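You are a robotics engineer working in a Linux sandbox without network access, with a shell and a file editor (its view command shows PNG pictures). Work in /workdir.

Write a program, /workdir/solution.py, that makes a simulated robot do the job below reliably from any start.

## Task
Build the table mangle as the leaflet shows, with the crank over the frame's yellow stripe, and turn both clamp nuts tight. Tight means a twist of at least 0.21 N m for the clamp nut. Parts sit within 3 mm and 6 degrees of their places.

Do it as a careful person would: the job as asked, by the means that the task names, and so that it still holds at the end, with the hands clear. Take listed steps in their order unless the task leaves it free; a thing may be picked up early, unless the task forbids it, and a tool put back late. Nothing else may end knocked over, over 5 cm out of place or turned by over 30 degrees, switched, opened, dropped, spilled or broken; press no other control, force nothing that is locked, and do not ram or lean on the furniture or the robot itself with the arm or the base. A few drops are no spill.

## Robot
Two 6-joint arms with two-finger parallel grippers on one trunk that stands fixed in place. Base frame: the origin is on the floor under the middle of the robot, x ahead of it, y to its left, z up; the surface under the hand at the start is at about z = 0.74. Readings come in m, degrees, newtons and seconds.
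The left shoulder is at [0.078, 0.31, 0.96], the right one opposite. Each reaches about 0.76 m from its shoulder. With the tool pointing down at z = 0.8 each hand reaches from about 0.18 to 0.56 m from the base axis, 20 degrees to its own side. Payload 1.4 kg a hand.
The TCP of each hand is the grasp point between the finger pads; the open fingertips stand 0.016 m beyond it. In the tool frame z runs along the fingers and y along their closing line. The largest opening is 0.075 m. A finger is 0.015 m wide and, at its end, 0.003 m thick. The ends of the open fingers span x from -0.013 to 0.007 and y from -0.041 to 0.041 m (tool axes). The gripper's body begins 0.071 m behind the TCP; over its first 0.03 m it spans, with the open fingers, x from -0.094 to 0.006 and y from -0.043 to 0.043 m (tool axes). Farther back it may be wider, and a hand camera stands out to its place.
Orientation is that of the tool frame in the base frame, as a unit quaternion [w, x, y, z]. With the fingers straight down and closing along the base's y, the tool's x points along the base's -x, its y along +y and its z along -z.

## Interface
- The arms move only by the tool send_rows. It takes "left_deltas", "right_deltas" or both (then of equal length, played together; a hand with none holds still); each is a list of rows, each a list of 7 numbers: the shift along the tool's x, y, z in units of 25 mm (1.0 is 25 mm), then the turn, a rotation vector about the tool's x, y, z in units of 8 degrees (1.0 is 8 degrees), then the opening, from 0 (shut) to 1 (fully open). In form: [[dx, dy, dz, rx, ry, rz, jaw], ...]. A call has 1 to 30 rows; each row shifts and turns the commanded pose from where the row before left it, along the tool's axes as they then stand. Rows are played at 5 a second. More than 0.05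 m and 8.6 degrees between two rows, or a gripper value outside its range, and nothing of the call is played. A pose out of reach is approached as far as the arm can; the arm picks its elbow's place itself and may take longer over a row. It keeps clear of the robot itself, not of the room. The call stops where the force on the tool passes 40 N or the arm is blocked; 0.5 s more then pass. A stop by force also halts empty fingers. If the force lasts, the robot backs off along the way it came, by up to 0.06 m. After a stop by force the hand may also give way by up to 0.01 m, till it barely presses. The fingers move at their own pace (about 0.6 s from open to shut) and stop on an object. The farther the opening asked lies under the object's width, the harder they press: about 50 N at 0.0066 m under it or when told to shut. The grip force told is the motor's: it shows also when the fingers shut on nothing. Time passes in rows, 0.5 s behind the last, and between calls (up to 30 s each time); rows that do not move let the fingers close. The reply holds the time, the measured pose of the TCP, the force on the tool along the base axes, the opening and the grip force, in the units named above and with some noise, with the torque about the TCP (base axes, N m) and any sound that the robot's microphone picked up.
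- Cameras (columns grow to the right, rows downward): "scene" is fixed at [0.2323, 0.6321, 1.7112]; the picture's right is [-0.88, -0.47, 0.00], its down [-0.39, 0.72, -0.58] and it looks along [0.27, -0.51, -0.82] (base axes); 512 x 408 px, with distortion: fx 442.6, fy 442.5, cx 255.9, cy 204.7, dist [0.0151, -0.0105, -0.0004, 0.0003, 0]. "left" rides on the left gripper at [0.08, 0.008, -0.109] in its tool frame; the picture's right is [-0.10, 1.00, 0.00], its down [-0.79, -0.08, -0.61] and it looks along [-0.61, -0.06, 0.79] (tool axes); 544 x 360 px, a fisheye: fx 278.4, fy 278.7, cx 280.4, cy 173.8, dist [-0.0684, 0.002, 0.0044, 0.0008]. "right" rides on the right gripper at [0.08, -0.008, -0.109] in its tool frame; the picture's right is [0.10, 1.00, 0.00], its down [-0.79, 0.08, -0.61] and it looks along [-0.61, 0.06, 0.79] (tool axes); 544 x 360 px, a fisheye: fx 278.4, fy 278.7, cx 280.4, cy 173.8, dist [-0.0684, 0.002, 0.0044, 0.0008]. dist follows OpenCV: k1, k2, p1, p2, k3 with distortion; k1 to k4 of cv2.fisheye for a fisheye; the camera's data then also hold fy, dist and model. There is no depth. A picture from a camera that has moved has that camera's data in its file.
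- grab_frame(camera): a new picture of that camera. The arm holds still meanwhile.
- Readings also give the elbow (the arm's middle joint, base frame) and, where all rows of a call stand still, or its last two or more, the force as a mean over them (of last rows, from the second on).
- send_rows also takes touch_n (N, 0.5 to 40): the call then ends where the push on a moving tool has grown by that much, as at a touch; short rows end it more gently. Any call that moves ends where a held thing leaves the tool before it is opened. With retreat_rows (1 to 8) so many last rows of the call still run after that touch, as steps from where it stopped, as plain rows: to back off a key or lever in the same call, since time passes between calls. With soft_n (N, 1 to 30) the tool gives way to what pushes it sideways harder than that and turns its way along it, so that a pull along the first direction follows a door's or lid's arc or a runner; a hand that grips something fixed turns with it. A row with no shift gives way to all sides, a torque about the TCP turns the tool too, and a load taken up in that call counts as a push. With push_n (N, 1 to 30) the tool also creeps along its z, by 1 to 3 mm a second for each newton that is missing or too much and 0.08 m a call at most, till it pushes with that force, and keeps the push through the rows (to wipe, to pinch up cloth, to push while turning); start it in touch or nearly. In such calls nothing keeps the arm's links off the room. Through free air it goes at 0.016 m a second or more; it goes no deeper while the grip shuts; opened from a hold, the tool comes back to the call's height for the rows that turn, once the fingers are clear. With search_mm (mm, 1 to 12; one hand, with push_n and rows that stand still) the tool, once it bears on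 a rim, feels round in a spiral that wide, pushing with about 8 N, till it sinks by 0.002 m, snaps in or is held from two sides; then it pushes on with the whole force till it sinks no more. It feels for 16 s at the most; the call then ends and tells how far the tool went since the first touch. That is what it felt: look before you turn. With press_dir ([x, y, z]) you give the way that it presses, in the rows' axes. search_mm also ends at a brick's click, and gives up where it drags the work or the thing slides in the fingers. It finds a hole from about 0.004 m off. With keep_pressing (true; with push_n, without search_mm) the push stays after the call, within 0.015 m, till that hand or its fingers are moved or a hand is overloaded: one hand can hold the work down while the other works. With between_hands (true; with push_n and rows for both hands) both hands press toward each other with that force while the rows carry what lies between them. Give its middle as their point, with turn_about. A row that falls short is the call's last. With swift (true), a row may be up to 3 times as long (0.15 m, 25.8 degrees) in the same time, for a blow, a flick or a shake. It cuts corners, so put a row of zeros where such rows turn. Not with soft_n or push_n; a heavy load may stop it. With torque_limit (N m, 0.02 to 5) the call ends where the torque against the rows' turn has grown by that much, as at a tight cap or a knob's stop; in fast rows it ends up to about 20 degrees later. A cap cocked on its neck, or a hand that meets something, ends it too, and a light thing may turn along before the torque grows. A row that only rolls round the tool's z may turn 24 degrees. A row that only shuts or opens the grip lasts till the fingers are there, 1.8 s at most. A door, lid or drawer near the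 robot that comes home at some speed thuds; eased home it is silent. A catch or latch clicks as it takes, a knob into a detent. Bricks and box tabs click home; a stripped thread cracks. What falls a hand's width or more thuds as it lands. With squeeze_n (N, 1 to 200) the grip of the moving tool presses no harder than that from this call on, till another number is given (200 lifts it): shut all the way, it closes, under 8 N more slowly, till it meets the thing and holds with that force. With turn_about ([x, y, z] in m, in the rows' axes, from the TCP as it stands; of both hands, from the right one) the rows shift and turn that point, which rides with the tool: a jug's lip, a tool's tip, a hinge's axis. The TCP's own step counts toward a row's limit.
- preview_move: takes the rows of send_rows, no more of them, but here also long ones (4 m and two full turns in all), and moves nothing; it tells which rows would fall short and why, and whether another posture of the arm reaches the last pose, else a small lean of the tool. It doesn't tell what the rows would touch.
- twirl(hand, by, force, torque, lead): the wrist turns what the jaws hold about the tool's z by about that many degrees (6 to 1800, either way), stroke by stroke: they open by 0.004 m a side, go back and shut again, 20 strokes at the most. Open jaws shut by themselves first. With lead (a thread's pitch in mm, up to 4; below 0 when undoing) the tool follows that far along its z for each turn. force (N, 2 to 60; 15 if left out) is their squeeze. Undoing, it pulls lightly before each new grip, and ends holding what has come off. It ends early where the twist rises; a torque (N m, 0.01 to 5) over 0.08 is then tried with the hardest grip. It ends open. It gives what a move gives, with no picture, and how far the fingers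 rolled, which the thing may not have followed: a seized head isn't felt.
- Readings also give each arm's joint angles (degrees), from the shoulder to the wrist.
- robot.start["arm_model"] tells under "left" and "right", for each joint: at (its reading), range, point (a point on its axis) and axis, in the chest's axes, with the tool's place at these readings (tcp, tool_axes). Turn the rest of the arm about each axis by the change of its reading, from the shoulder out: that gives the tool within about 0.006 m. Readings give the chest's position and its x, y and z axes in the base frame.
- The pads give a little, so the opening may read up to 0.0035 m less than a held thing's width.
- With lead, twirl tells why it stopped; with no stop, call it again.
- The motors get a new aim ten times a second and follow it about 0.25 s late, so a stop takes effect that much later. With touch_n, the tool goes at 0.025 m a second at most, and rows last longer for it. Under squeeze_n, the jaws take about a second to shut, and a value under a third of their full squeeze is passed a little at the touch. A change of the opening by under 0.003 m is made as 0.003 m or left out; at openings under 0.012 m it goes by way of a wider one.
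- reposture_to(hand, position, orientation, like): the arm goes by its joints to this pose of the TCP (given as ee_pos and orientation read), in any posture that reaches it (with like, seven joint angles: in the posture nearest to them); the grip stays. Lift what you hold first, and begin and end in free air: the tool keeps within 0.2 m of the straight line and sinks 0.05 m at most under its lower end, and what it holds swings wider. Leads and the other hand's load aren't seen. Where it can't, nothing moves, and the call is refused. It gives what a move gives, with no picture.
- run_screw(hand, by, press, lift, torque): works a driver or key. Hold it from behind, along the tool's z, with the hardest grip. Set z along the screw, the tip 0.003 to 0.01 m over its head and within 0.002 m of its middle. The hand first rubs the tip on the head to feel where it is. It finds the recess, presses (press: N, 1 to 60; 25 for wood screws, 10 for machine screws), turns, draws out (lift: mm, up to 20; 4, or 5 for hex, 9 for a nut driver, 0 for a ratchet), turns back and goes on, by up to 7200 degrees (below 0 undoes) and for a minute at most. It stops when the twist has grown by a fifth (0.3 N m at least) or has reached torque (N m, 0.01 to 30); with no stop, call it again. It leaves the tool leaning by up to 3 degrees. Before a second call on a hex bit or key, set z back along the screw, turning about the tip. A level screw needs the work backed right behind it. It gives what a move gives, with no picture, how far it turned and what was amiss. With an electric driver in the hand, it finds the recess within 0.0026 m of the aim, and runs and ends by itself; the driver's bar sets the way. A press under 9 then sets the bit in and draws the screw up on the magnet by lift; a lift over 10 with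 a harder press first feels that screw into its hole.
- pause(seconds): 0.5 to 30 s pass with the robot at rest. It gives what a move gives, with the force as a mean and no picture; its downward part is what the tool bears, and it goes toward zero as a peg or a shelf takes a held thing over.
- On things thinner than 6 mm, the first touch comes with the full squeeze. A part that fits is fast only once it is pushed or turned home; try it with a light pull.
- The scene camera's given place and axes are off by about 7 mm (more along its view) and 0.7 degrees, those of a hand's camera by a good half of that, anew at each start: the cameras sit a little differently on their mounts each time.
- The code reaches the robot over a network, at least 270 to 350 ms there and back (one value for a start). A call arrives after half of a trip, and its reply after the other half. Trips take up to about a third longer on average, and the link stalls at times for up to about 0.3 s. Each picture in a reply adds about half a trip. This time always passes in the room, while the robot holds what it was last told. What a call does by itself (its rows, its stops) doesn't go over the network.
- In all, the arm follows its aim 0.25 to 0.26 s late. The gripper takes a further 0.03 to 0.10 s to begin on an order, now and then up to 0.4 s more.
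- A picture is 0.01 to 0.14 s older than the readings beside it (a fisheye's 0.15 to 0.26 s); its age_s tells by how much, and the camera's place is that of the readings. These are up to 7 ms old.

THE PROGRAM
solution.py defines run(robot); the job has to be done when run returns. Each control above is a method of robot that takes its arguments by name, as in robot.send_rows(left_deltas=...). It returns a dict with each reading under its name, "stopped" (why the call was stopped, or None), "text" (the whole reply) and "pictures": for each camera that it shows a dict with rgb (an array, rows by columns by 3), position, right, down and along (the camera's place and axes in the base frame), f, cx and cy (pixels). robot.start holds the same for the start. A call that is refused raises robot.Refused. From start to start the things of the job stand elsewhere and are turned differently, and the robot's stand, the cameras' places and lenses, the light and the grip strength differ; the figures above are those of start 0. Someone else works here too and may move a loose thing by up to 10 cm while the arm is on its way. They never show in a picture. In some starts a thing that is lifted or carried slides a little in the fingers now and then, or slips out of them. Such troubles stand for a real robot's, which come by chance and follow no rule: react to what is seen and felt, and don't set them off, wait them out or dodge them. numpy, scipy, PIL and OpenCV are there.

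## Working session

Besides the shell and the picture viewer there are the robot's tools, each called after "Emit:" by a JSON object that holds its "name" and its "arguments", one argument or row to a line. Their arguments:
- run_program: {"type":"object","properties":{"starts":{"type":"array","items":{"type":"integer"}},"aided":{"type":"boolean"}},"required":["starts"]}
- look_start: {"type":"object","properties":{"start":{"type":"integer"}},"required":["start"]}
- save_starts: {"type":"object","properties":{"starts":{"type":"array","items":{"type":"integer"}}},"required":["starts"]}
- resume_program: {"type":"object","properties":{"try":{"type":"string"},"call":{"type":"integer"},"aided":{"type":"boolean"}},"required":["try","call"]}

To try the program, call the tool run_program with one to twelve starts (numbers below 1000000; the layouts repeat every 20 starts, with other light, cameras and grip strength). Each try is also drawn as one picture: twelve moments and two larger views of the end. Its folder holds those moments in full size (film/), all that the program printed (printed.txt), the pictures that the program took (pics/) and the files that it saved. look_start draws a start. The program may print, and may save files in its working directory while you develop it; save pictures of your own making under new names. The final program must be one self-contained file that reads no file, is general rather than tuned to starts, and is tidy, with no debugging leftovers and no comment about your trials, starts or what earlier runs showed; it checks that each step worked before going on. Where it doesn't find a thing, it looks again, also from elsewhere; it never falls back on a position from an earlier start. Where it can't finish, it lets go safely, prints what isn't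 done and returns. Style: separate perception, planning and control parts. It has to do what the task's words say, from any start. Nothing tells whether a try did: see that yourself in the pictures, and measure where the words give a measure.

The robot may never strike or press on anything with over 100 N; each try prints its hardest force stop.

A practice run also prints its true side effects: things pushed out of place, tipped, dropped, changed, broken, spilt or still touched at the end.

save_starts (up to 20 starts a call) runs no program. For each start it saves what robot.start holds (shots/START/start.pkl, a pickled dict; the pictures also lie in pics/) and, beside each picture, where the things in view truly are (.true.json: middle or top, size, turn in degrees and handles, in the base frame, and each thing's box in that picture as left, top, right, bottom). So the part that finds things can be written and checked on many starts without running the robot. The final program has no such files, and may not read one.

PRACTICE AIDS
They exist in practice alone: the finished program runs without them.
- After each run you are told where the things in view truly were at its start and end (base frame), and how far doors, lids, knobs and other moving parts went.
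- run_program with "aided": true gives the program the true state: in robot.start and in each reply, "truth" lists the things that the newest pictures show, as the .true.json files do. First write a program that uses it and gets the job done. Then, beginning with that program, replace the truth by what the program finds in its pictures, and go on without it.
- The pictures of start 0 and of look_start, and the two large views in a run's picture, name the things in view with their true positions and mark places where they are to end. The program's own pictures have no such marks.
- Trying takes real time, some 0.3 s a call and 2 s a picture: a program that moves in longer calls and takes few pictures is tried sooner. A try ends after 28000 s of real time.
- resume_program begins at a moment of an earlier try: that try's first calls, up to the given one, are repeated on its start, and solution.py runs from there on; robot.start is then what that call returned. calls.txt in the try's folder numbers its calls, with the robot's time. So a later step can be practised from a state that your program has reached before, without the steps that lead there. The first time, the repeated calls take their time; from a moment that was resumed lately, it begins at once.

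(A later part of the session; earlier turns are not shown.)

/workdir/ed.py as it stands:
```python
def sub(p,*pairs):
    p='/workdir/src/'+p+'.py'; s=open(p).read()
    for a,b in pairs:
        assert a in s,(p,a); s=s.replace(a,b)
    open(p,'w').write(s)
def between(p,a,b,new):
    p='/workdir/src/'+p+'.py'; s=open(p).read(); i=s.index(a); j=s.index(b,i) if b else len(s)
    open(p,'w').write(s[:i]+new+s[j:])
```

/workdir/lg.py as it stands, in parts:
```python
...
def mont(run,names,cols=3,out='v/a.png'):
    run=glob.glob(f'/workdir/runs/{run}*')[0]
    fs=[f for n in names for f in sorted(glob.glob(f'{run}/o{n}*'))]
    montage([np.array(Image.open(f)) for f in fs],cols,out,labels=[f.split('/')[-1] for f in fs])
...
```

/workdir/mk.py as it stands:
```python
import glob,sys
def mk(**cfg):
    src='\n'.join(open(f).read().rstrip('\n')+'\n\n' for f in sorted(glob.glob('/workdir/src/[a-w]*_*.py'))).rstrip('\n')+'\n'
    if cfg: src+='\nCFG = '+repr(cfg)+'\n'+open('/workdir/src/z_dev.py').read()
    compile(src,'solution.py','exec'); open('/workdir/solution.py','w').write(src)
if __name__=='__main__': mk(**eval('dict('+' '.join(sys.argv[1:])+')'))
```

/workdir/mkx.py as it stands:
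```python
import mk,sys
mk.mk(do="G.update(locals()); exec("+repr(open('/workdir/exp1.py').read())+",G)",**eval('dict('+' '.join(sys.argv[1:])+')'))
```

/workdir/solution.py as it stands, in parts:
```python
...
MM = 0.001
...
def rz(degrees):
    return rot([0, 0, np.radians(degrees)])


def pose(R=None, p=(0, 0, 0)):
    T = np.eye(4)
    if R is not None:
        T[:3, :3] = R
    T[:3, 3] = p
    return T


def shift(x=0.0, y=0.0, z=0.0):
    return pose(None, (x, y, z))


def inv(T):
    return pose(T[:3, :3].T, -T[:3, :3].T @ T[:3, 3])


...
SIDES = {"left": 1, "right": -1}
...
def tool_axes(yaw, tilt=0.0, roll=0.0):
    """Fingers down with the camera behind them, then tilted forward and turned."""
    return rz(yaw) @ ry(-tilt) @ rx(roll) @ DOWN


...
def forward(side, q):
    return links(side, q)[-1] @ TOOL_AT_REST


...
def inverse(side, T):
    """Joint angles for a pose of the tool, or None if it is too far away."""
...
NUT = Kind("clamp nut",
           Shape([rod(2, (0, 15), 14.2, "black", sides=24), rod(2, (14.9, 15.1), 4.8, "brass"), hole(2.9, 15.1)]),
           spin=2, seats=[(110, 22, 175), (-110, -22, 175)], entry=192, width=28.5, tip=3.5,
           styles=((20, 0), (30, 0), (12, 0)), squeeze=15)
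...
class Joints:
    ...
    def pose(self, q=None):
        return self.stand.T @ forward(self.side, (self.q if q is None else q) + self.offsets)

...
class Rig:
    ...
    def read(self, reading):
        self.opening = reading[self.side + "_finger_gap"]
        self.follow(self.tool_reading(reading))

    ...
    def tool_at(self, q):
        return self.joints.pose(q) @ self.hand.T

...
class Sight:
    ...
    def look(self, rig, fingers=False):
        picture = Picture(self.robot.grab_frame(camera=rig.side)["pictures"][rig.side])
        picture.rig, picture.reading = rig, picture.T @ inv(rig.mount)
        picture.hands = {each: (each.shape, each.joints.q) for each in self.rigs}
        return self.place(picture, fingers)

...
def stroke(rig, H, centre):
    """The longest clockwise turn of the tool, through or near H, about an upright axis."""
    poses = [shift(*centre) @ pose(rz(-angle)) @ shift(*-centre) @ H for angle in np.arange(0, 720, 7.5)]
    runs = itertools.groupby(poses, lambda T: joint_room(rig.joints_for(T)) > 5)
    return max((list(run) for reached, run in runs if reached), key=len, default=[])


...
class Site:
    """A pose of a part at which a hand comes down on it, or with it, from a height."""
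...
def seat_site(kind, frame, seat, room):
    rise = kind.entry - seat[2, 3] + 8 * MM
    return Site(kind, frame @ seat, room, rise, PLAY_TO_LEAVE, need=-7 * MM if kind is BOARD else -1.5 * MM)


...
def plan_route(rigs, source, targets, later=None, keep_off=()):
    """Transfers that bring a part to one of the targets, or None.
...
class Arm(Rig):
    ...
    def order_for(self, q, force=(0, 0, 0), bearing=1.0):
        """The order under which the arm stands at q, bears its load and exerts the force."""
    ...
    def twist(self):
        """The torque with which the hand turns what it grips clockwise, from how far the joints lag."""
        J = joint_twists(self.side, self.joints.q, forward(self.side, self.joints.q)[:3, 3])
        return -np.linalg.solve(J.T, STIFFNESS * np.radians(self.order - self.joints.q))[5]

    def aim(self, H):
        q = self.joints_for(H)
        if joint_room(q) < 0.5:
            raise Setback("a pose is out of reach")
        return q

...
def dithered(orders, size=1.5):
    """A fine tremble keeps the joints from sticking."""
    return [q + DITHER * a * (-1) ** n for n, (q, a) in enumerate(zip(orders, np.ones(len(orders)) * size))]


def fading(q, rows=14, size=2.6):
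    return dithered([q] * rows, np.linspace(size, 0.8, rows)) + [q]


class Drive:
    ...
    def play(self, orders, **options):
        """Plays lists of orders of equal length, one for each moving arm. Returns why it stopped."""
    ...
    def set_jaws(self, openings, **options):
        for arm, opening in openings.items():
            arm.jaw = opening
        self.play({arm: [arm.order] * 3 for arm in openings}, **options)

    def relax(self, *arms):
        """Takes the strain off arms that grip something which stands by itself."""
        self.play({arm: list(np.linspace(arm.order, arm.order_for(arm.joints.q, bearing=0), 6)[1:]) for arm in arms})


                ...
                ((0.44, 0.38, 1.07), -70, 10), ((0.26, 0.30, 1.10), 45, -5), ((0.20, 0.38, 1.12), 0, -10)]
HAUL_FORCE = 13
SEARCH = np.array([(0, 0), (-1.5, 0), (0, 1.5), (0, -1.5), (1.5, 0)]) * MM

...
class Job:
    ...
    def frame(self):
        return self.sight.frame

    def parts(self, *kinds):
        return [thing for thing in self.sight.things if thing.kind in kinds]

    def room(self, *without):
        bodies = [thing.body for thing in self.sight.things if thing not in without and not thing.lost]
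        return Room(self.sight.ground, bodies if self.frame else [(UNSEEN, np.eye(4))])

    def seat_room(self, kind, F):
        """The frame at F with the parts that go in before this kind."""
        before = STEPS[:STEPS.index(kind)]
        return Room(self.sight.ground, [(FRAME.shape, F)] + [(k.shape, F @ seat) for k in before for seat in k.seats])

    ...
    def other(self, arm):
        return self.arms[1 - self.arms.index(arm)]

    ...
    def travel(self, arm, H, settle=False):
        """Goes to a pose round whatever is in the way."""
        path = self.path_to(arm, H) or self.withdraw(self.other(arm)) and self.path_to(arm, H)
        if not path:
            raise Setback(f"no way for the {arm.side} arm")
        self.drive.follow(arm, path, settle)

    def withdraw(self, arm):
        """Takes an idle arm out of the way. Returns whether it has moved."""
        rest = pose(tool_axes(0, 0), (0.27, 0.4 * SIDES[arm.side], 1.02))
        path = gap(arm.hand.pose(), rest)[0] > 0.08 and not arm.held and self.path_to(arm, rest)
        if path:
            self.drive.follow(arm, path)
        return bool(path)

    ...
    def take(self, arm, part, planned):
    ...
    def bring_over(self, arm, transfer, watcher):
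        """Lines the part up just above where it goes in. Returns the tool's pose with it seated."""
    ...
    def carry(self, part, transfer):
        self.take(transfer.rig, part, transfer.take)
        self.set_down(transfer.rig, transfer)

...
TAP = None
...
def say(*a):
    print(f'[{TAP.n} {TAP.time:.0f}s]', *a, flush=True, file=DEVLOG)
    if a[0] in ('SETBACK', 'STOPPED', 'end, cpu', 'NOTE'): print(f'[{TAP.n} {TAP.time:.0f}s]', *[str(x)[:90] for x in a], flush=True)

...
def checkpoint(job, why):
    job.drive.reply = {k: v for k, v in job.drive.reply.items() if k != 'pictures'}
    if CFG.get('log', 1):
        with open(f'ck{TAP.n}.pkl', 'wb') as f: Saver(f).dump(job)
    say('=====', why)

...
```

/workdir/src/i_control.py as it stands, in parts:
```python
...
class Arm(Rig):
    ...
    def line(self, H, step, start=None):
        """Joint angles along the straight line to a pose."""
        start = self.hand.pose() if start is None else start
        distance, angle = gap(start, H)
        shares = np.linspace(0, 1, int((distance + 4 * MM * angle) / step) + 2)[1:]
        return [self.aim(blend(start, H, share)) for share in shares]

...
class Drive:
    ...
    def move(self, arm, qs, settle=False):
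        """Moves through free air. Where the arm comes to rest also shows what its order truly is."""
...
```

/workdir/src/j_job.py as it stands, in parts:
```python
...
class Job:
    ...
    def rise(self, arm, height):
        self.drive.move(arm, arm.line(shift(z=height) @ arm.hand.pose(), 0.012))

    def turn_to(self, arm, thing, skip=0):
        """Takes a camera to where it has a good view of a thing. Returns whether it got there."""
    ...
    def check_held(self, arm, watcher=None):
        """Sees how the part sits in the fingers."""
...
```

```bash
cd /workdir; ls -l --time-style=full-iso runs/026_start0/{solution.py,dev.txt,film.png} runs/026_start5/dev.txt | cut -c24-; ls runs/026_start5/ck*; python - <<'E'
from ed import *
sub('j_job',("""        rest = pose(tool_axes(0, 0), (0.27, 0.4 * SIDES[arm.side], 1.02))
""","""        rest = arm.tool_at(AT_REST * [SIDES[arm.side], 1, 1, 1, 1, 1])
"""),("HAUL_FORCE = 13\n","AT_REST = np.array([28, 0, 86, 78, 0, 0.0])\nHAUL_FORCE = 13\n"))
E
python - <<'E'
from lg import *
print(forward('left',np.array([28,0,86,78,0,0.])).round(3), inverse('left',pose(tool_axes(0,0),(0.27,0.4,1.02))))
import json,glob
print(open(glob.glob('shots/0/pics/*scene.true.json')[0]).read()[:700])
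E
cat > exp1.py <<'E'
D=job.drive
def rub(arm,top,push,radius,turns,rows,yaw,dith):
    c=(top@arm.held.T)[:3,3]; f=(0,0,-push); q0=arm.aim(top)
    orders=list(np.linspace(arm.order,arm.order_for(q0,f),6)[1:]); sp=[]
    for n in range(rows):
        s=(n+1)/rows; a=2*np.pi*turns*s; r=radius*(.25+.75*s)
        sp.append(arm.order_for(arm.aim(shift(r*np.cos(a),r*np.sin(a))@top),f))
    D.play({arm:orders+dithered(sp,dith)+fading(arm.order_for(q0,f),5,2.0)})
def tr_nut():
    F=job.frame.pose(); t=min([t for t in TAP.truth if t['name']=='clamp nut'],key=lambda t:np.linalg.norm(t['centre']-nut.pose()[:3,3]),default=None)
    return t and (np.array(t['centre'])*1e3,t['yaw'],t.get('tilt'))
def state(tag):
    T=inv(job.frame.pose())@arm.hand.pose()@G0; r=D.reply
    say('NUT',tag,(T[:3,3]-nut.seat[:3,3])*1e3,'tilt %.1f'%np.degrees(np.arccos(T[2,2])),'tw %.2f'%arm.twist(),'M',r[arm.side+'_wrist_torque'],'gap %.1f'%(arm.opening*1e3),r[arm.side+'_grip_force'])
job.sight.look(job.arms[0]); job.sight.look(job.arms[1]); say('NOTE',[(t['name'],t['centre']) for t in TAP.truth if 'bar' in t['name']])
nut=job.parts(NUT)[1]
while True:
    route=plan_route(job.arms, Site(NUT, nut.pose(), job.room(nut)), [seat_site(NUT, job.frame.pose(), nut.seat, job.seat_room(NUT, job.frame.pose()))])
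    if len(route)==1: break
    job.carry(nut,route[0])
tr=route[0]; arm=tr.rig
job.take(arm,nut,tr.take); job.withdraw(job.other(arm))
c=(job.frame.pose()@nut.seat)[:3,3]
arc=stroke(arm,shift(z=.017)@tr.leave,c); say('NOTE arc',len(arc))
tr=tr._replace(leave=shift(z=-.017)@arc[1])
job.travel(arm, shift(z=tr.site.rise) @ tr.leave, settle=True)
H=job.bring_over(arm,tr,None); G0=nut.T.copy(); job.H=H
checkpoint(job,'nut over'); state('over')
top=shift(z=.017)@H
rub(arm,top,2.5,5*MM,3,30,0,1.5); state('rubbed'); job.sight.look(arm); say('  truth',tr_nut())
def about(T,a): return shift(*c)@pose(rz(-a))@shift(*-c)@T
angles=np.arange(0,7.5*(len(arc)-2),7.5)
def turn(T,push): return [arm.order_for(arm.aim(about(T,a)),(0,0,-push)) for a in angles]
c=(H@G0)[:3,3]
D.play({arm:turn(shift(z=-MM)@top,3)}); state('turned'); job.sight.look(arm); say('  truth',tr_nut())
q=arm.joints.q.copy(); o=arm.order.copy()
D.play({arm:list(np.linspace(o,arm.order_for(q,(0,0,2.5)),6)[1:])+fading(arm.order_for(q,(0,0,2.5)),5,2.0)}); state('pulled'); job.sight.look(arm); say('  truth',tr_nut())
D.play({arm:list(np.linspace(arm.order,arm.order_for(q,(0,0,-1)),6)[1:])+fading(arm.order_for(q,(0,0,-1)),5,2.0)}); state('back')
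checkpoint(job,'first stroke')
z=-MM
for k in range(10):
    D.relax(arm); D.set_jaws({arm:0.040})
    if k%3==0: job.sight.look(arm); say('  truth',tr_nut())
    qs=turn(shift(z=z)@top,0)
    D.play({arm:qs[::-1]+fading(qs[0],4,2.0)}); state('returned')
    D.set_jaws({arm:0.0},squeeze_n=15); state('gripped')
    D.play({arm:turn(shift(z=z)@top,2)}); state('turned'); z-=.4*MM
job.sight.look(arm); say('  truth',tr_nut())
checkpoint(job,'strokes')
E
python mkx.py "ck='/workdir/runs/026_start5/ck324.pkl'"
```

```text
t   18577 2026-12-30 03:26:52.327543984 +0000 runs/026_start0/dev.txt
t 1420023 1970-01-01 00:00:00.000000000 +0000 runs/026_start0/film.png
t   96857 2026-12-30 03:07:19.563890416 +0000 runs/026_start0/solution.py
t   16509 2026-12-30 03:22:50.952457009 +0000 runs/026_start5/dev.txt
runs/026_start5/ck189.pkl
runs/026_start5/ck24.pkl
runs/026_start5/ck324.pkl
runs/026_start5/ck38.pkl
runs/026_start5/ck50.pkl
runs/026_start5/ck67.pkl
[[-0.85 -0.47  0.24  0.31]
 [-0.45  0.88  0.13  0.43]
 [-0.28  0.   -0.96  1.06]
 [ 0.    0.    0.    1.  ]] [ 21.49   0.73  94.75  84.52   0.   -21.49]
{"time_s": 0.0, "things": [{"name": "mangle frame", "centre": [0.555, 0.059, 0.836], "size": [0.27, 0.156, 0.192], "yaw": -93.0, "tilt": 0, "foot_top_z": [0.74, 0.932], "box": [200, 133, 301, 261]}, {"name": "crank roller", "centre": [0.548, 0.279, 0.759], "size": [0.305, 0.04, 0.079], "yaw": 8.0, "tilt": 70, "foot_top_z": [0.727, 0.792], "box": [158, 247, 229, 288]}, {"name": "pressure roller", "centre": [0.503, 0.362, 0.766], "size": [0.24, 0.04, 0.04], "yaw": 8.0, "tilt": 0, "foot_top_z": [0.746, 0.786], "box": [158, 293, 193, 318]}, {"name": "drip pan", "centre": [0.616, 0.486, 0.75], "size": [0.189, 0.053, 0.02], "yaw": 22.0, "tilt": 0, "foot_top_z": [0.74, 0.76], "box": [89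, 325, 181, 
```

Emit:
{"name": "resume_program", "arguments": {
  "try": "026_start5",
  "call": 324,
  "aided": true
}}

```text
start 5: the program ran to its end; ended at 1335 s after 84 calls; force stops 0; side effects: wj frame is still touched; picture: runs/027_start5/film.png
truly, at the start (base frame, m): mangle frame middle [0.516, -0.036, 0.836], turned -87.0 degrees; crank roller middle [0.475, 0.178, 0.759], turned 3.0 degrees; pressure roller middle [0.437, 0.264, 0.766], turned 3.0 degrees; drip pan middle [0.491, 0.427, 0.75], turned 41.0 degrees; mangle top bar middle [0.485, -0.244, 0.767], turned 176.0 degrees; bearing block middle [0.309, 0.082, 0.753], turned 46.0 degrees; feed board middle [0.567, -0.445, 0.758], turned -2.0 degrees; rubber spring middle [0.288, 0.183, 0.748], turned 129.0 degrees; bearing block middle [0.369, -0.04, 0.753], turned -92.0 degrees; feed board middle [0.569, -0.37, 0.758], turned -2.0 degrees; rubber spring middle [0.382, -0.111, 0.748], turned 63.0 degrees; clamp nut middle [0.32, -0.192, 0.747], turned -20.0 degrees; clamp nut middle [0.314, -0.124, 0.747], turned -176.0 degrees; roller rest middle [0.439, 0.229, 0.754], turned -87.0 degrees; ribbed board middle [0.57, -0.36, 0.747], turned -92.0 degrees
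truly, at the end (base frame, m): mangle frame middle [0.428, -0.004, 0.836], turned -91.0 degrees; crank roller middle [0.475, 0.178, 0.759], turned 3.0 degrees; pressure roller middle [0.437, 0.264, 0.766], turned 3.0 degrees; drip pan middle [0.491, 0.427, 0.75], turned 41.0 degrees; mangle top bar middle [0.428, -0.003, 0.922], turned -91.0 degrees; bearing block middle [0.309, 0.082, 0.753], turned 46.0 degrees; feed board middle [0.567, -0.445, 0.758], turned -2.0 degrees; rubber spring middle [0.288, 0.183, 0.748], turned 129.0 degrees; bearing block middle [0.302, -0.023, 0.754], turned -45.0 degrees; feed board middle [0.372, -0.002, 0.826], turned 89.0 degrees; rubber spring middle [0.348, -0.498, 0.748], turned 3.0 degrees; clamp nut middle [0.32, -0.192, 0.747], turned -20.0 degrees; clamp nut middle [0.416, -0.005, 0.759], turned -141.0 degrees; roller rest middle [0.439, 0.229, 0.754], turned -87.0 degrees; leaflet middle [0.792, -0.093, 0.873], turned -94.0 degrees
[326 1102s] NOTE [('mangle top bar', [0.428, -0.003, 0.922])]
[408 1334s] end, cpu 6
```

```bash
cd /workdir; grep -v TEXT runs/027_start5/dev.txt | cut -c1-190 | head -48; grep TEXT runs/027_start5/dev.txt | cut -c1-200; ls -l --time-style=full-iso runs/027_start5/{solution.py,dev.txt}
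```

```text
[326 1102s] NOTE [('mangle top bar', [0.428, -0.003, 0.922])]
[326 1102s] take right clamp nut
[330 1117s]   spot r frame True sc 0.55 n 481 su 1.7 / sc 0.55 n 483 su 1.6 err [-0.3  2.  -0.1] fr [-0.3  2.  -0.1]
[330 1117s]   spot r clamp nut True sc 0.43 n 111 su 1.8 / sc 0.46 n 111 su 0.7 err [-0.  -0.2  0.1] fr [-0.4  1.8 -0.1]
[332 1126s]   jaws right 28.5 F 11.4
[333 1127s] NOTE arc 13
[337 1142s]   spot r clamp nut True sc 0.41 n 99 su 1.5 / sc 0.48 n 99 su 0.5 mo [-0.7 -0.2 -1.4  1.6 -1.6 -0. ] err [-1.2  3.7 -0.3] fr [-0.4  1.8 -0.1]
[338 1147s]   align 1 calls, miss [-0.  -0.7 -0.5] [-0.  -0.7 -0.5]
[339 1147s]   spot r clamp nut True sc 0.43 n 99 su 0.5 / sc 0.47 n 98 su 0.3 err [-0.4  2.6  0.3] fr [-0.4  1.8 -0.1]
[340 1151s]   align 1 calls, miss [0.3 0.  0.6] [0.3 0.  0.6]
[341 1151s]   spot r clamp nut True sc 0.46 n 99 su 0.2 / sc 0.49 n 100 su 0.3 err [-0.4  3.2 -0.3] fr [-0.4  1.8 -0.1]
[345 1168s]   align 4 calls, miss [0.8 0.2 2.3] [0.8 0.2 2.3]
[345 1168s] ===== nut over
[345 1168s] NUT over [-0.2  0.8 22.8] tilt 0.3 tw 0.16 M [0.02, -0.01, 0.0] gap 28.5 11.3
[347 1178s] NUT rubbed [ 2.6  0.3 15.7] tilt 0.6 tw 0.72 M [0.01, 0.01, 0.01] gap 28.5 11.3
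[348 1178s]   truth (array([410., 103., 939.]), -123.0, 2)
[349 1182s] NUT turned [ 4.1 -2.9 15.3] tilt 1.1 tw 0.74 M [-0.03, 0.01, 0.01] gap 28.5 10.5
[350 1182s]   spot r frame True sc 0.51 n 271 su 2.3 / sc 0.52 n 270 su 1.6 err [-0.4  1.8 -0.1] fr [-0.4  1.8 -0.1]
[350 1182s]   truth (array([406., 102., 940.]), 163.0, 2)
[351 1185s] NUT pulled [-1.6  4.4 24.9] tilt 1.3 tw -0.17 M [0.0, 0.0, 0.04] gap 28.5 11.2
[352 1185s]   spot r frame True sc 0.60 n 220 su 3.2 mo [ 0.6  1.   1.1  0.2 -0.  -0. ] err [-0.4  1.8 -0.1] fr [-0.4  1.8 -0.1]
[352 1185s]   truth (array([411., 109., 946.]), 163.0, 4)
[353 1189s] NUT back [ 5.  -1.6 16.5] tilt 1.2 tw -0.36 M [-0.02, -0.01, -0.02] gap 28.5 10.8
[353 1189s] ===== first stroke
[355 1192s]   jaws right 39.4 F 0.0
[356 1192s]   spot r frame True sc 0.54 n 262 su 2.0 / sc 0.55 n 254 su 0.9 err [-0.4  1.7 -0.1] fr [-0.4  1.7 -0.1]
[356 1192s]   truth (array([416.,  -5., 759.]), -141.0, 0)
[357 1197s] NUT returned [-0.9  0.7 13.2] tilt 0.1 tw 0.86 M [-0.02, 0.02, 0.0] gap 39.4 0.1
[358 1201s]   jaws right 0.0 F 40.3
[358 1201s] NUT gripped [ 0.2 -1.5 12.5] tilt 0.5 tw -0.02 M [0.01, -0.01, -0.01] gap 0.0 40.3
[359 1204s] NUT turned [ 5.2 -2.7  7.7] tilt 1.8 tw 0.44 M [0.02, -0.02, 0.01] gap 0.0 40.4
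[361 1207s]   jaws right 39.7 F 0.0
[362 1211s] NUT returned [-1.9 -0.3 17.5] tilt 0.3 tw 0.00 M [0.0, 0.02, -0.03] gap 40.0 0.1
[363 1215s]   jaws right 0.0 F 30.6
[363 1215s] NUT gripped [-1.5 -0.7 16.5] tilt 0.1 tw 0.36 M [-0.01, 0.02, -0.01] gap 0.0 30.6
[364 1218s] NUT turned [ 5.4 -2.7  8.4] tilt 1.7 tw 0.85 M [-0.02, 0.04, 0.02] gap 0.0 30.0
[366 1222s]   jaws right 39.7 F 0.1
[367 1226s] NUT returned [-0.6  0.1 16.5] tilt 0.1 tw 0.40 M [-0.03, 0.03, -0.04] gap 40.0 0.1
[368 1230s]   jaws right 0.0 F 29.9
[368 1230s] NUT gripped [-1.2 -0.9 16.1] tilt 0.0 tw 0.33 M [0.01, 0.0, -0.04] gap 0.0 29.9
[369 1232s] NUT turned [ 5.2 -3.4  7.9] tilt 1.9 tw 1.08 M [0.02, 0.02, 0.03] gap 0.0 30.7
[371 1236s]   jaws right 39.7 F 0.1
[372 1236s]   spot r frame True sc 0.48 n 354 su 3.6 mo [-3.9 -2.  -1.5  0.   0.4  0.1] / sc 0.47 n 360 su 2.1 err [-0.5  1.8 -0.1] fr [-0.5  1.8 -0.1]
[372 1236s]   truth (array([416.,  -5., 759.]), -141.0, 0)
[373 1241s] NUT returned [-0.9 -2.1 17.6] tilt 0.3 tw 0.35 M [0.02, -0.04, 0.0] gap 40.0 0.0
[374 1244s]   jaws right 0.0 F 30.2
[374 1244s] NUT gripped [-0.8 -1.4 19. ] tilt 0.4 tw 0.84 M [0.03, -0.02, -0.03] gap 0.0 30.2
[375 1247s] NUT turned [ 5.3 -4.5  8.4] tilt 1.8 tw 1.07 M [0.01, 0.06, 0.0] gap 0.0 30.1
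-rw-r--r-- 1 agent agent  6377 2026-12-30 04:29:27.805784000 +0000 runs/027_start5/dev.txt
-rw-r--r-- 1 agent agent 97597 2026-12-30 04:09:53.054113351 +0000 runs/027_start5/solution.py
```

```bash
cd /workdir; cat > exp1.py <<'E'
D=job.drive
def tr_nut():
    t=min([t for t in TAP.truth if t['name']=='clamp nut'],key=lambda t:np.linalg.norm(t['centre']-nut.pose()[:3,3]),default=None)
    return t and (np.array(t['centre'])*1e3,t['yaw'],t.get('tilt'))
def state(tag):
    T=arm.hand.pose()@G0; r=D.reply
    say('NUT',tag,(T[:3,3]-c)*1e3,'tilt %.1f'%np.degrees(np.arccos(T[2,2])),'F',r[arm.side+'_ft_force'],'M',r[arm.side+'_wrist_torque'],'gap %.1f'%(arm.opening*1e3))
nut=min(job.parts(NUT),key=lambda n:(job.frame.pose()@n.seat)[1,3])
while True:
    route=plan_route(job.arms, Site(NUT, nut.pose(), job.room(nut)), [seat_site(NUT, job.frame.pose(), nut.seat, job.seat_room(NUT, job.frame.pose()))])
    if len(route)==1: break
    job.carry(nut,route[0])
tr=route[0]; arm=tr.rig
job.take(arm,nut,tr.take); job.withdraw(job.other(arm))
c=(job.frame.pose()@nut.seat)[:3,3]
arc=stroke(arm,shift(z=.017)@tr.leave,c); say('NOTE arc',len(arc),arm.side,c*1e3)
tr=tr._replace(leave=shift(z=-.017)@arc[1])
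job.travel(arm, shift(z=tr.site.rise) @ tr.leave, settle=True)
w=job.other(arm) if job.turn_to(job.other(arm),nut) else None
H=job.bring_over(arm,tr,w); G0=nut.T.copy(); job.H=H; c=(H@G0)[:3,3]; say('NOTE c',c*1e3)
checkpoint(job,'nut over'); state('over')
top=shift(z=.017)@H
for push,radius,dith in ((1.5,5,1.5),(3,8,1.5)):
    f=(0,0,-push); q0=arm.aim(top)
    D.play({arm:list(np.linspace(arm.order,arm.order_for(q0,f),6)[1:])}); state('down'); job.sight.look(w or arm); say('  truth',tr_nut())
    for n in range(36):
        os_=[]
        for m in range(2):
            s=(2*n+m+1)/72; a=2*np.pi*4*s; r=radius*MM*(.25+.75*s)
            os_.append(arm.order_for(arm.aim(shift(r*np.cos(a),r*np.sin(a))@top),f))
        D.play({arm:dithered(os_,dith)}); state(f'{r*1e3*np.cos(a):.1f} {r*1e3*np.sin(a):.1f}')
    D.play({arm:fading(arm.order_for(q0,f),5,2.0)}); state('centre'); job.sight.look(w or arm); say('  truth',tr_nut())
    D.move(arm,dithered(arm.line(shift(z=5*MM)@top,.003)),True); state('up')
job.check_held(arm,w)
E
python mkx.py "ck='/workdir/runs/026_start5/ck324.pkl'"
```

```text
(no output)
```

Emit:
{"name": "resume_program", "arguments": {
  "try": "026_start5",
  "call": 324,
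  "aided": true
}}

```text
start 5: the program ran to its end; ended at 1142 s after 11 calls; force stops 0; side effects: wj nut0 is still touched; picture: runs/028_start5/film.png
truly, at the start (base frame, m): mangle frame middle [0.516, -0.036, 0.836], turned -87.0 degrees; crank roller middle [0.475, 0.178, 0.759], turned 3.0 degrees; pressure roller middle [0.437, 0.264, 0.766], turned 3.0 degrees; drip pan middle [0.491, 0.427, 0.75], turned 41.0 degrees; mangle top bar middle [0.485, -0.244, 0.767], turned 176.0 degrees; bearing block middle [0.309, 0.082, 0.753], turned 46.0 degrees; feed board middle [0.567, -0.445, 0.758], turned -2.0 degrees; rubber spring middle [0.288, 0.183, 0.748], turned 129.0 degrees; bearing block middle [0.369, -0.04, 0.753], turned -92.0 degrees; feed board middle [0.569, -0.37, 0.758], turned -2.0 degrees; rubber spring middle [0.382, -0.111, 0.748], turned 63.0 degrees; clamp nut middle [0.32, -0.192, 0.747], turned -20.0 degrees; clamp nut middle [0.314, -0.124, 0.747], turned -176.0 degrees; roller rest middle [0.439, 0.229, 0.754], turned -87.0 degrees; ribbed board middle [0.57, -0.36, 0.747], turned -92.0 degrees
truly, at the end (base frame, m): mangle frame middle [0.428, -0.004, 0.836], turned -91.0 degrees; crank roller middle [0.475, 0.178, 0.759], turned 3.0 degrees; pressure roller middle [0.437, 0.264, 0.766], turned 3.0 degrees; drip pan middle [0.491, 0.427, 0.75], turned 41.0 degrees; mangle top bar middle [0.428, -0.003, 0.922], turned -91.0 degrees; bearing block middle [0.309, 0.082, 0.753], turned 46.0 degrees; feed board middle [0.567, -0.445, 0.758], turned -2.0 degrees; rubber spring middle [0.288, 0.183, 0.748], turned 129.0 degrees; bearing block middle [0.302, -0.023, 0.754], turned -45.0 degrees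; feed board middle [0.372, -0.002, 0.826], turned 89.0 degrees; rubber spring middle [0.348, -0.498, 0.748], turned 3.0 degrees; clamp nut middle [0.45, -0.116, 0.948], turned 51.0 degrees; clamp nut middle [0.314, -0.124, 0.747], turned -176.0 degrees; ribbed board middle [0.57, -0.36, 0.747], turned -92.0 degrees; leaflet middle [0.792, -0.093, 0.873], turned -94.0 degrees; roller rest middle [0.439, 0.229, 0.754], turned -87.0 degrees
[335 1140s] SETBACK a pose is out of reach
<module>:20 
bring_over:1698 if not self.hover(arm, H, (0.7 if turn == 0 else 1.1) * MM):
hover:1705 return self.drive.align(arm, over, apply(part.T, ends_of(kind)), tolerance)
align:1477 self.move(arm, arm.line(H, 0.008), settle=True)
line:1393 return [self.aim(blend(start, H, share)) for share in shares]
aim:1385 raise Setback("a pose is out of reach") Setback('a pose is out of reach')
[335 1140s] end, cpu 2
```

```bash
cd /workdir; grep -v TEXT runs/028_start5/dev.txt | cut -d' ' -f3- | sed 's/ gap.*//; s/tilt//; s/  */ /g' | cut -c1-130
```

```text
take right clamp nut
 spot r clamp nut True sc 0.44 n 113 su 1.3 / sc 0.46 n 113 su 0.5 err [ 0.4 -0.3 -0.1] fr [-0.2 1.9 -0.1]
 jaws right 29.1 F 13.4
NOTE arc 25 right [ 448.1 -112.5 914.9]
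turn_to left clamp nut
 spot r clamp nut True sc 0.37 n 105 su 0.8 / sc 0.41 n 105 su 0.6 err [-0.3 2.2 -0.5] fr [-0.2 1.8 -0.1]
 spot l clamp nut True sc 0.34 n 47 su 2.8 / sc 0.53 n 46 su 1.5 mo [-2.5 -1.3 2.4 2.8 -8.3 -0. ] err [-1.2 -1.6 1.4] fr [-0.2 1.8
SETBACK a pose is out of reach
end, cpu 2
```

```bash
cd /workdir; sed -i 's/^w=job.other(arm) if.*/w=None/; s/arc\[1\]/arc[2]/' exp1.py; python mkx.py "ck='/workdir/runs/026_start5/ck324.pkl'"; python -c "
from lg import *
mont('028',['330_nut','334_nut','335_nut'],3)"
```

```text
(no output)
```

Emit:
{"name": "resume_program", "arguments": {
  "try": "026_start5",
  "call": 324,
  "aided": true
}}

```text
start 5: the program ran to its end; ended at 1260 s after 97 calls; force stops 0; side effects: wj nut0 is still touched; picture: runs/029_start5/film.png
truly, at the start (base frame, m): mangle frame middle [0.516, -0.036, 0.836], turned -87.0 degrees; crank roller middle [0.475, 0.178, 0.759], turned 3.0 degrees; pressure roller middle [0.437, 0.264, 0.766], turned 3.0 degrees; drip pan middle [0.491, 0.427, 0.75], turned 41.0 degrees; mangle top bar middle [0.485, -0.244, 0.767], turned 176.0 degrees; bearing block middle [0.309, 0.082, 0.753], turned 46.0 degrees; feed board middle [0.567, -0.445, 0.758], turned -2.0 degrees; rubber spring middle [0.288, 0.183, 0.748], turned 129.0 degrees; bearing block middle [0.369, -0.04, 0.753], turned -92.0 degrees; feed board middle [0.569, -0.37, 0.758], turned -2.0 degrees; rubber spring middle [0.382, -0.111, 0.748], turned 63.0 degrees; clamp nut middle [0.32, -0.192, 0.747], turned -20.0 degrees; clamp nut middle [0.314, -0.124, 0.747], turned -176.0 degrees; roller rest middle [0.439, 0.229, 0.754], turned -87.0 degrees; ribbed board middle [0.57, -0.36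, 0.747], turned -92.0 degrees
truly, at the end (base frame, m): mangle frame middle [0.428, -0.004, 0.836], turned -91.0 degrees; crank roller middle [0.475, 0.178, 0.759], turned 3.0 degrees; pressure roller middle [0.437, 0.264, 0.766], turned 3.0 degrees; drip pan middle [0.491, 0.427, 0.75], turned 41.0 degrees; mangle top bar middle [0.428, -0.003, 0.922], turned -91.0 degrees; bearing block middle [0.309, 0.082, 0.753], turned 46.0 degrees; feed board middle [0.567, -0.445, 0.758], turned -2.0 degrees; rubber spring middle [0.288, 0.183, 0.748], turned 129.0 degrees; bearing block middle [0.302, -0.023, 0.754], turned -45.0 degrees; feed board middle [0.372, -0.002, 0.826], turned 89.0 degrees; rubber spring middle [0.348, -0.498, 0.748], turned 3.0 degrees; clamp nut middle [0.45, -0.117, 0.944], turned 32.0 degrees; clamp nut middle [0.314, -0.124, 0.747], turned -176.0 degrees; ribbed board middle [0.57, -0.36, 0.747], turned -92.0 degrees; leaflet middle [0.792, -0.093, 0.873], turned -94.0 degrees; roller rest middle [0.439, 0.229, 0.754], turned -87.0 degrees
[421 1259s] end, cpu 4
```

```bash
cd /workdir; grep -v TEXT runs/029_start5/dev.txt | cut -d' ' -f3- | sed 's/ gap.*//; s/tilt//; s/  */ /g; s/F \[.*//' | cut -c1-130 | paste - - | cut -c1-200
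```

```text
take right clamp nut	 spot r clamp nut True sc 0.47 n 112 su 1.2 / sc 0.49 n 113 su 0.5 err [ 0.4 -0.3 -0.1] fr [-0.2 1.9 -0.1]
 jaws right 29.1 F 13.7	NOTE arc 25 right [ 448.1 -112.4 914.9]
 spot r clamp nut True sc 0.40 n 106 su 1.7 / sc 0.45 n 106 su 0.7 err [-0.3 2.9 -0.7] fr [-0.2 1.9 -0.1]	 align 1 calls, miss [-0.1 0. 0.6] [-0.1 0. 0.6]
 spot r clamp nut True sc 0.39 n 106 su 0.8 / sc 0.44 n 108 su 0.6 mo [ 0.6 -1.4 0.4 -2.3 -2.1 -0. ] err [ 0.3 2.8 -1.7] fr [-0.2 	 align 1 calls, miss [ 0.6 -0.3 1.1] [ 0.6 -0.3 1.1]
 spot r clamp nut True sc 0.41 n 106 su 0.5 / sc 0.41 n 108 su 0.4 err [ 0.2 2.3 -0.9] fr [-0.2 1.9 -0.1]	 align 1 calls, miss [-0.2 0.2 0.1] [-0.2 0.2 0.1]
NOTE c [ 448.1 -112.5 914.9]	===== nut over
NUT over [-0.2 0.2 20.6] 0.2 	NUT down [-1.4 -0.8 17.3] 0.4 
 truth (array([ 448., -115., 942.]), 39.0, 3)	NUT 1.0 0.9 [-0.3 -2.6 16.3] 0.6 
NUT 0.3 1.4 [-0.9 -2.1 12.3] 0.8 	NUT -0.8 1.4 [-1.6 -1.5 11.5] 0.9 
NUT -1.6 0.6 [-1.7 -1.4 11.3] 0.8 	NUT -1.7 -0.6 [-1.6 -1.6 11.2] 0.8 
NUT -0.9 -1.6 [-1.4 -1.8 11.4] 0.7 	NUT 0.3 -1.9 [-1.2 -2.4 12.2] 0.8 
NUT 1.6 -1.3 [-0.2 -1.9 14.5] 0.5 	NUT 2.2 -0.0 [-0.8 -1.7 15. ] 0.8 
NUT 1.8 1.5 [ 0.4 -1.5 15.8] 0.6 	NUT 0.4 2.4 [ 0.3 -1. 15.7] 0.3 
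NUT -1.2 2.2 [-1.2 -0.9 14.4] 0.7 	NUT -2.4 0.9 [-1.7 -1.5 12. ] 0.8 
NUT -2.5 -0.9 [-1.7 -1.7 11.3] 0.4 	NUT -1.4 -2.4 [-1.7 -2.3 12. ] 0.4 
NUT 0.5 -2.9 [-1. -2.4 14.8] 0.3 	NUT 2.3 -1.9 [ 0.6 -3.1 15.9] 0.3 
NUT 3.1 -0.0 [ 1.4 -2.8 15.5] 0.5 	NUT 2.5 2.1 [ 1.2 -1.6 15.7] 0.5 
NUT 0.6 3.3 [-0.1 -0.7 15.5] 0.7 	NUT -1.7 3.0 [ 0.1 -1.1 15.4] 0.3 
NUT -3.3 1.2 [-1.8 -1.2 11.8] 0.4 	NUT -3.4 -1.2 [-2. -1.6 11.6] 0.4 
NUT -1.9 -3.2 [-1.4 -2.5 11.7] 0.4 	NUT 0.7 -3.8 [-1.1 -2.6 13.2] 0.6 
NUT 3.0 -2.5 [-0.5 -2.9 15.9] 0.7 	NUT 4.1 -0.0 [ 1.1 -2.2 15.2] 0.7 
NUT 3.2 2.7 [ 1.6 -1.2 15.5] 0.7 	NUT 0.7 4.2 [ 2. -0.5 16. ] 0.3 
NUT -2.2 3.8 [ 1. -0.1 15.8] 0.5 	NUT -4.2 1.5 [-1.4 0.2 15.2] 0.3 
NUT -4.3 -1.6 [-1.7 -1.4 13. ] 0.1 	NUT -2.3 -4.1 [-1.9 -2.2 13.3] 0.1 
NUT 0.8 -4.7 [-1.5 -6.1 15.9] 0.1 	NUT 3.8 -3.1 [ 1.2 -4.9 15.6] 0.5 
NUT 5.0 -0.0 [ 2.2 -2.7 16.4] 0.5 	NUT centre [ 0.4 -1.4 15.1] 0.5 
 spot r frame True sc 0.55 n 381 su 1.8 / sc 0.54 n 386 su 0.9 err [-0.2 1.9 -0.1] fr [-0.2 1.9 -0.1]	 truth (array([ 451., -116., 939.]), 38.0, 3)
NUT up [-1.7 -1.1 23.5] 0.6 	NUT down [-1. -2.7 16.4] 0.6 
 spot r frame True sc 0.54 n 377 su 1.4 / sc 0.54 n 379 su 1.2 err [-0.2 1.9 -0.1] fr [-0.2 1.9 -0.1]	 truth (array([ 449., -117., 941.]), 38.0, 3)
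NUT 1.7 1.4 [-0.5 -4.1 15.6] 1.2 	NUT 0.4 2.3 [-0.6 -3.6 15.6] 0.8 
NUT -1.2 2.2 [-1. -3.2 15.6] 0.5 	NUT -2.5 0.9 [-0.7 -4. 15.6] 0.5 
NUT -2.7 -1.0 [-0.7 -4.2 15.4] 0.5 	NUT -1.5 -2.6 [-1.4 -4.8 15.3] 0.2 
NUT 0.5 -3.1 [-1.2 -5.5 15.5] 0.5 	NUT 2.6 -2.1 [-1. -6. 15.3] 0.8 
NUT 3.5 -0.0 [-0.9 -5.6 15.4] 1.1 	NUT 2.8 2.4 [-0.2 -3.6 15.2] 1.2 
NUT 0.7 3.8 [-0.2 -2.9 15.4] 1.2 	NUT -2.0 3.5 [-1.2 -1.8 15.4] 0.9 
NUT -3.9 1.4 [-0.6 -3.4 15.3] 0.4 	NUT -4.1 -1.5 [-1.3 -2.7 12.2] 0.2 
NUT -2.2 -3.9 [-1.2 -3. 11.9] 0.3 	NUT 0.8 -4.6 [-1.3 -3.4 12.2] 0.7 
NUT 3.7 -3.1 [-0.8 -3.2 12.2] 1.0 	NUT 5.0 -0.0 [-0.4 -2.4 12.1] 1.3 
NUT 4.0 3.3 [-0.2 -1.3 11.2] 1.7 	NUT 0.9 5.3 [-1.1 -1.3 8.5] 1.9 
NUT -2.8 4.8 [-1.4 -1. 7.2] 1.1 	NUT -5.3 1.9 [-1.5 -1.9 7.2] 0.8 
NUT -5.5 -2.0 [-1.6 -2.4 7.4] 0.5 	NUT -3.0 -5.2 [-1.6 -2.7 7.9] 0.5 
NUT 1.1 -6.1 [-0.6 -2.9 12. ] 0.6 	NUT 4.9 -4.1 [-0.7 -2.8 12.6] 1.3 
NUT 6.5 -0.0 [ 0.1 -2.3 12.7] 1.6 	NUT 5.1 4.3 [-0.5 -1.1 11.6] 2.0 
NUT 1.2 6.7 [-1.2 0.2 6.7] 2.1 	NUT -3.5 6.1 [-2.2 0.5 6.5] 1.4 
NUT -6.7 2.5 [-1.4 -1.1 7. ] 0.7 	NUT -6.9 -2.5 [-1.6 -1.7 7.3] 0.3 
NUT -3.8 -6.5 [-2. -2.4 7. ] 0.4 	NUT 1.3 -7.6 [-0.8 -2.3 13.6] 1.0 
NUT 6.0 -5.0 [-0.5 -2.4 13.6] 1.5 	NUT 8.0 -0.0 [-0.2 -1.5 13.5] 2.1 
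NUT centre [-1.9 -0.3 6.9] 1.5 	 truth (array([ 448., -114., 929.]), 35.0, 0)
NUT up [ 0.8 -1.7 22.6] 0.5 	 spot r clamp nut True sc 0.27 n 111 su 3.2 mo [-0.4 -0.7 -0.6 0. -0. -0. ] / sc 0.40 n 109 su 0.8 mo [-0.3 -0.8 -2.2 -3.4 0.7 -0.
end, cpu 4	
```

View /workdir/v/a.png

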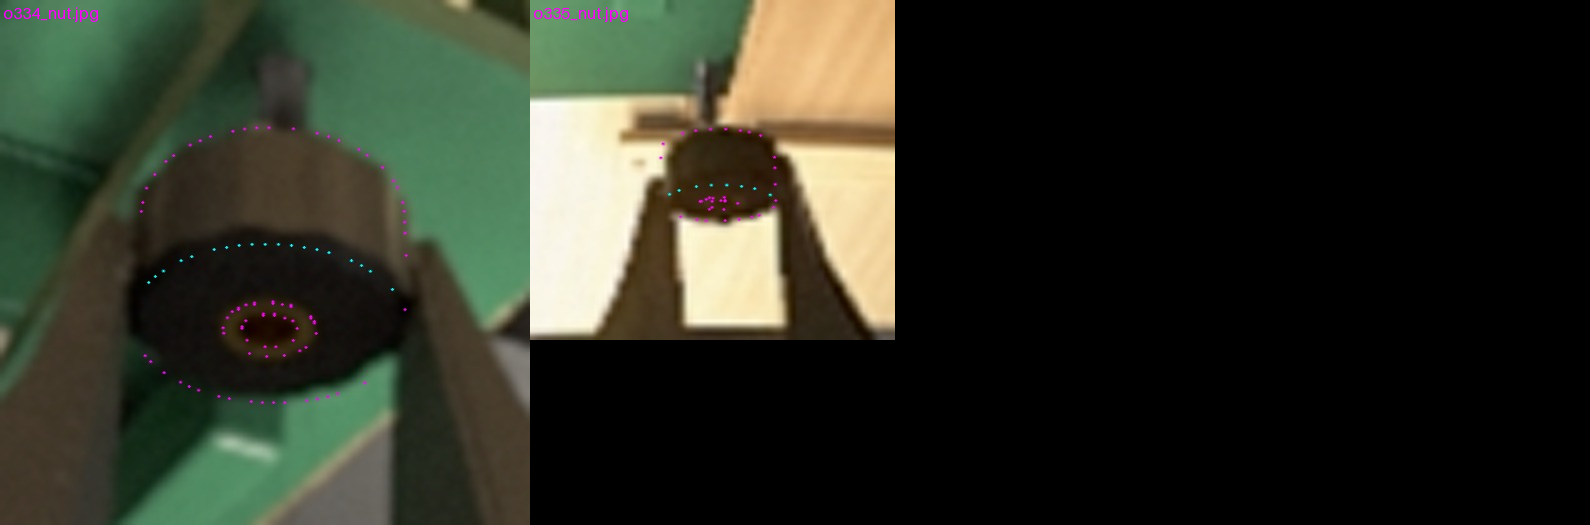

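```bash
cd /workdir; python - <<'E'
s=open('exp1.py').read()
s=s[:s.index("for push,radius,dith")]+'''
def rub(arm,top,push,radius,turns,rows,dith):
    f=(0,0,-push); q0=arm.aim(top)
    orders=list(np.linspace(arm.order,arm.order_for(q0,f),6)[1:]); sp=[]
    for n in range(rows):
        s=(n+1)/rows; a=2*np.pi*turns*s; r=radius*(.25+.75*s)
        sp.append(arm.order_for(arm.aim(shift(r*np.cos(a),r*np.sin(a))@top),f))
    D.play({arm:orders+dithered(sp,dith)+fading(arm.order_for(q0,f),5,2.0)})
def z(): return (arm.hand.pose()@G0)[2,3]-c[2]
for k in range(5):
    rub(arm,top,3,7*MM,3,36,1.5); state('rubbed')
    if z()<.012: break
    D.move(arm,dithered(arm.line(shift(z=4*MM)@top,.003)),True)
def about(T,a): return shift(*c)@pose(rz(-a))@shift(*-c)@T
angles=np.arange(0,7.5*(len(arc)-3),7.5)
def turn(h,push): return [arm.order_for(arm.aim(about(shift(z=h)@H,a)),(0,0,-push)) for a in angles]
qs=turn(7*MM,3); D.play({arm:[qs[0]]*3}); state('pressed'); h=z(); job.sight.look(arm); say('  truth',tr_nut())
for k in range(22):
    qs=turn(h,3 if k<3 else 1.5)
    D.play({arm:[qs[0]]+qs+[qs[-1]]*2}); state('turned'); h=.5*h+.5*z(); M=D.reply[arm.side+'_wrist_torque'][2]
    if k%2==0 or abs(M)>.15: job.sight.look(arm); say('  truth',tr_nut())
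    if abs(M)>.15: break
    qs=turn(h,0); arm.jaw=.0; D.play({arm:[qs[-1]]*2}); D.set_jaws({arm:0.040})
    D.play({arm:qs[::-1]+fading(qs[0],4,2.0)}); state('returned')
    D.set_jaws({arm:0.0},squeeze_n=15)
checkpoint(job,'strokes')
D.relax(arm); D.set_jaws({arm:0.040}); arm.held=None; job.rise(arm,.04); job.sight.look(arm); say('  truth',tr_nut())
'''
open('exp1.py','w').write(s)
E
python mkx.py "ck='/workdir/runs/026_start5/ck324.pkl'"
```

```text
(no output)
```

Emit:
{"name": "resume_program", "arguments": {
  "try": "026_start5",
  "call": 324,
  "aided": true
}}

```text
start 5: the program ran to its end; ended at 1474 s after 117 calls; force stops 0; side effects: none; picture: runs/030_start5/film.png
truly, at the start (base frame, m): mangle frame middle [0.516, -0.036, 0.836], turned -87.0 degrees; crank roller middle [0.475, 0.178, 0.759], turned 3.0 degrees; pressure roller middle [0.437, 0.264, 0.766], turned 3.0 degrees; drip pan middle [0.491, 0.427, 0.75], turned 41.0 degrees; mangle top bar middle [0.485, -0.244, 0.767], turned 176.0 degrees; bearing block middle [0.309, 0.082, 0.753], turned 46.0 degrees; feed board middle [0.567, -0.445, 0.758], turned -2.0 degrees; rubber spring middle [0.288, 0.183, 0.748], turned 129.0 degrees; bearing block middle [0.369, -0.04, 0.753], turned -92.0 degrees; feed board middle [0.569, -0.37, 0.758], turned -2.0 degrees; rubber spring middle [0.382, -0.111, 0.748], turned 63.0 degrees; clamp nut middle [0.32, -0.192, 0.747], turned -20.0 degrees; clamp nut middle [0.314, -0.124, 0.747], turned -176.0 degrees; roller rest middle [0.439, 0.229, 0.754], turned -87.0 degrees; ribbed board middle [0.57, -0.36, 0.747], turned -92.0 degrees
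truly, at the end (base frame, m): mangle frame middle [0.428, -0.004, 0.836], turned -91.0 degrees; crank roller middle [0.475, 0.178, 0.759], turned 3.0 degrees; pressure roller middle [0.437, 0.264, 0.766], turned 3.0 degrees; drip pan middle [0.491, 0.427, 0.75], turned 41.0 degrees; mangle top bar middle [0.428, -0.003, 0.922], turned -91.0 degrees; bearing block middle [0.309, 0.082, 0.753], turned 46.0 degrees; feed board middle [0.567, -0.445, 0.758], turned -2.0 degrees; rubber spring middle [0.288, 0.183, 0.748], turned 129.0 degrees; bearing block middle [0.302, -0.023, 0.754], turned -45.0 degrees; feed board middle [0.372, -0.002, 0.826], turned 89.0 degrees; rubber spring middle [0.348, -0.498, 0.748], turned 3.0 degrees; clamp nut middle [0.448, -0.114, 0.923], turned 37.0 degrees; clamp nut middle [0.314, -0.124, 0.747], turned -176.0 degrees; ribbed board middle [0.57, -0.36, 0.747], turned -92.0 degrees; leaflet middle [0.792, -0.093, 0.873], turned -94.0 degrees; roller rest middle [0.439, 0.229, 0.754], turned -87.0 degrees
[441 1473s] end, cpu 4
```

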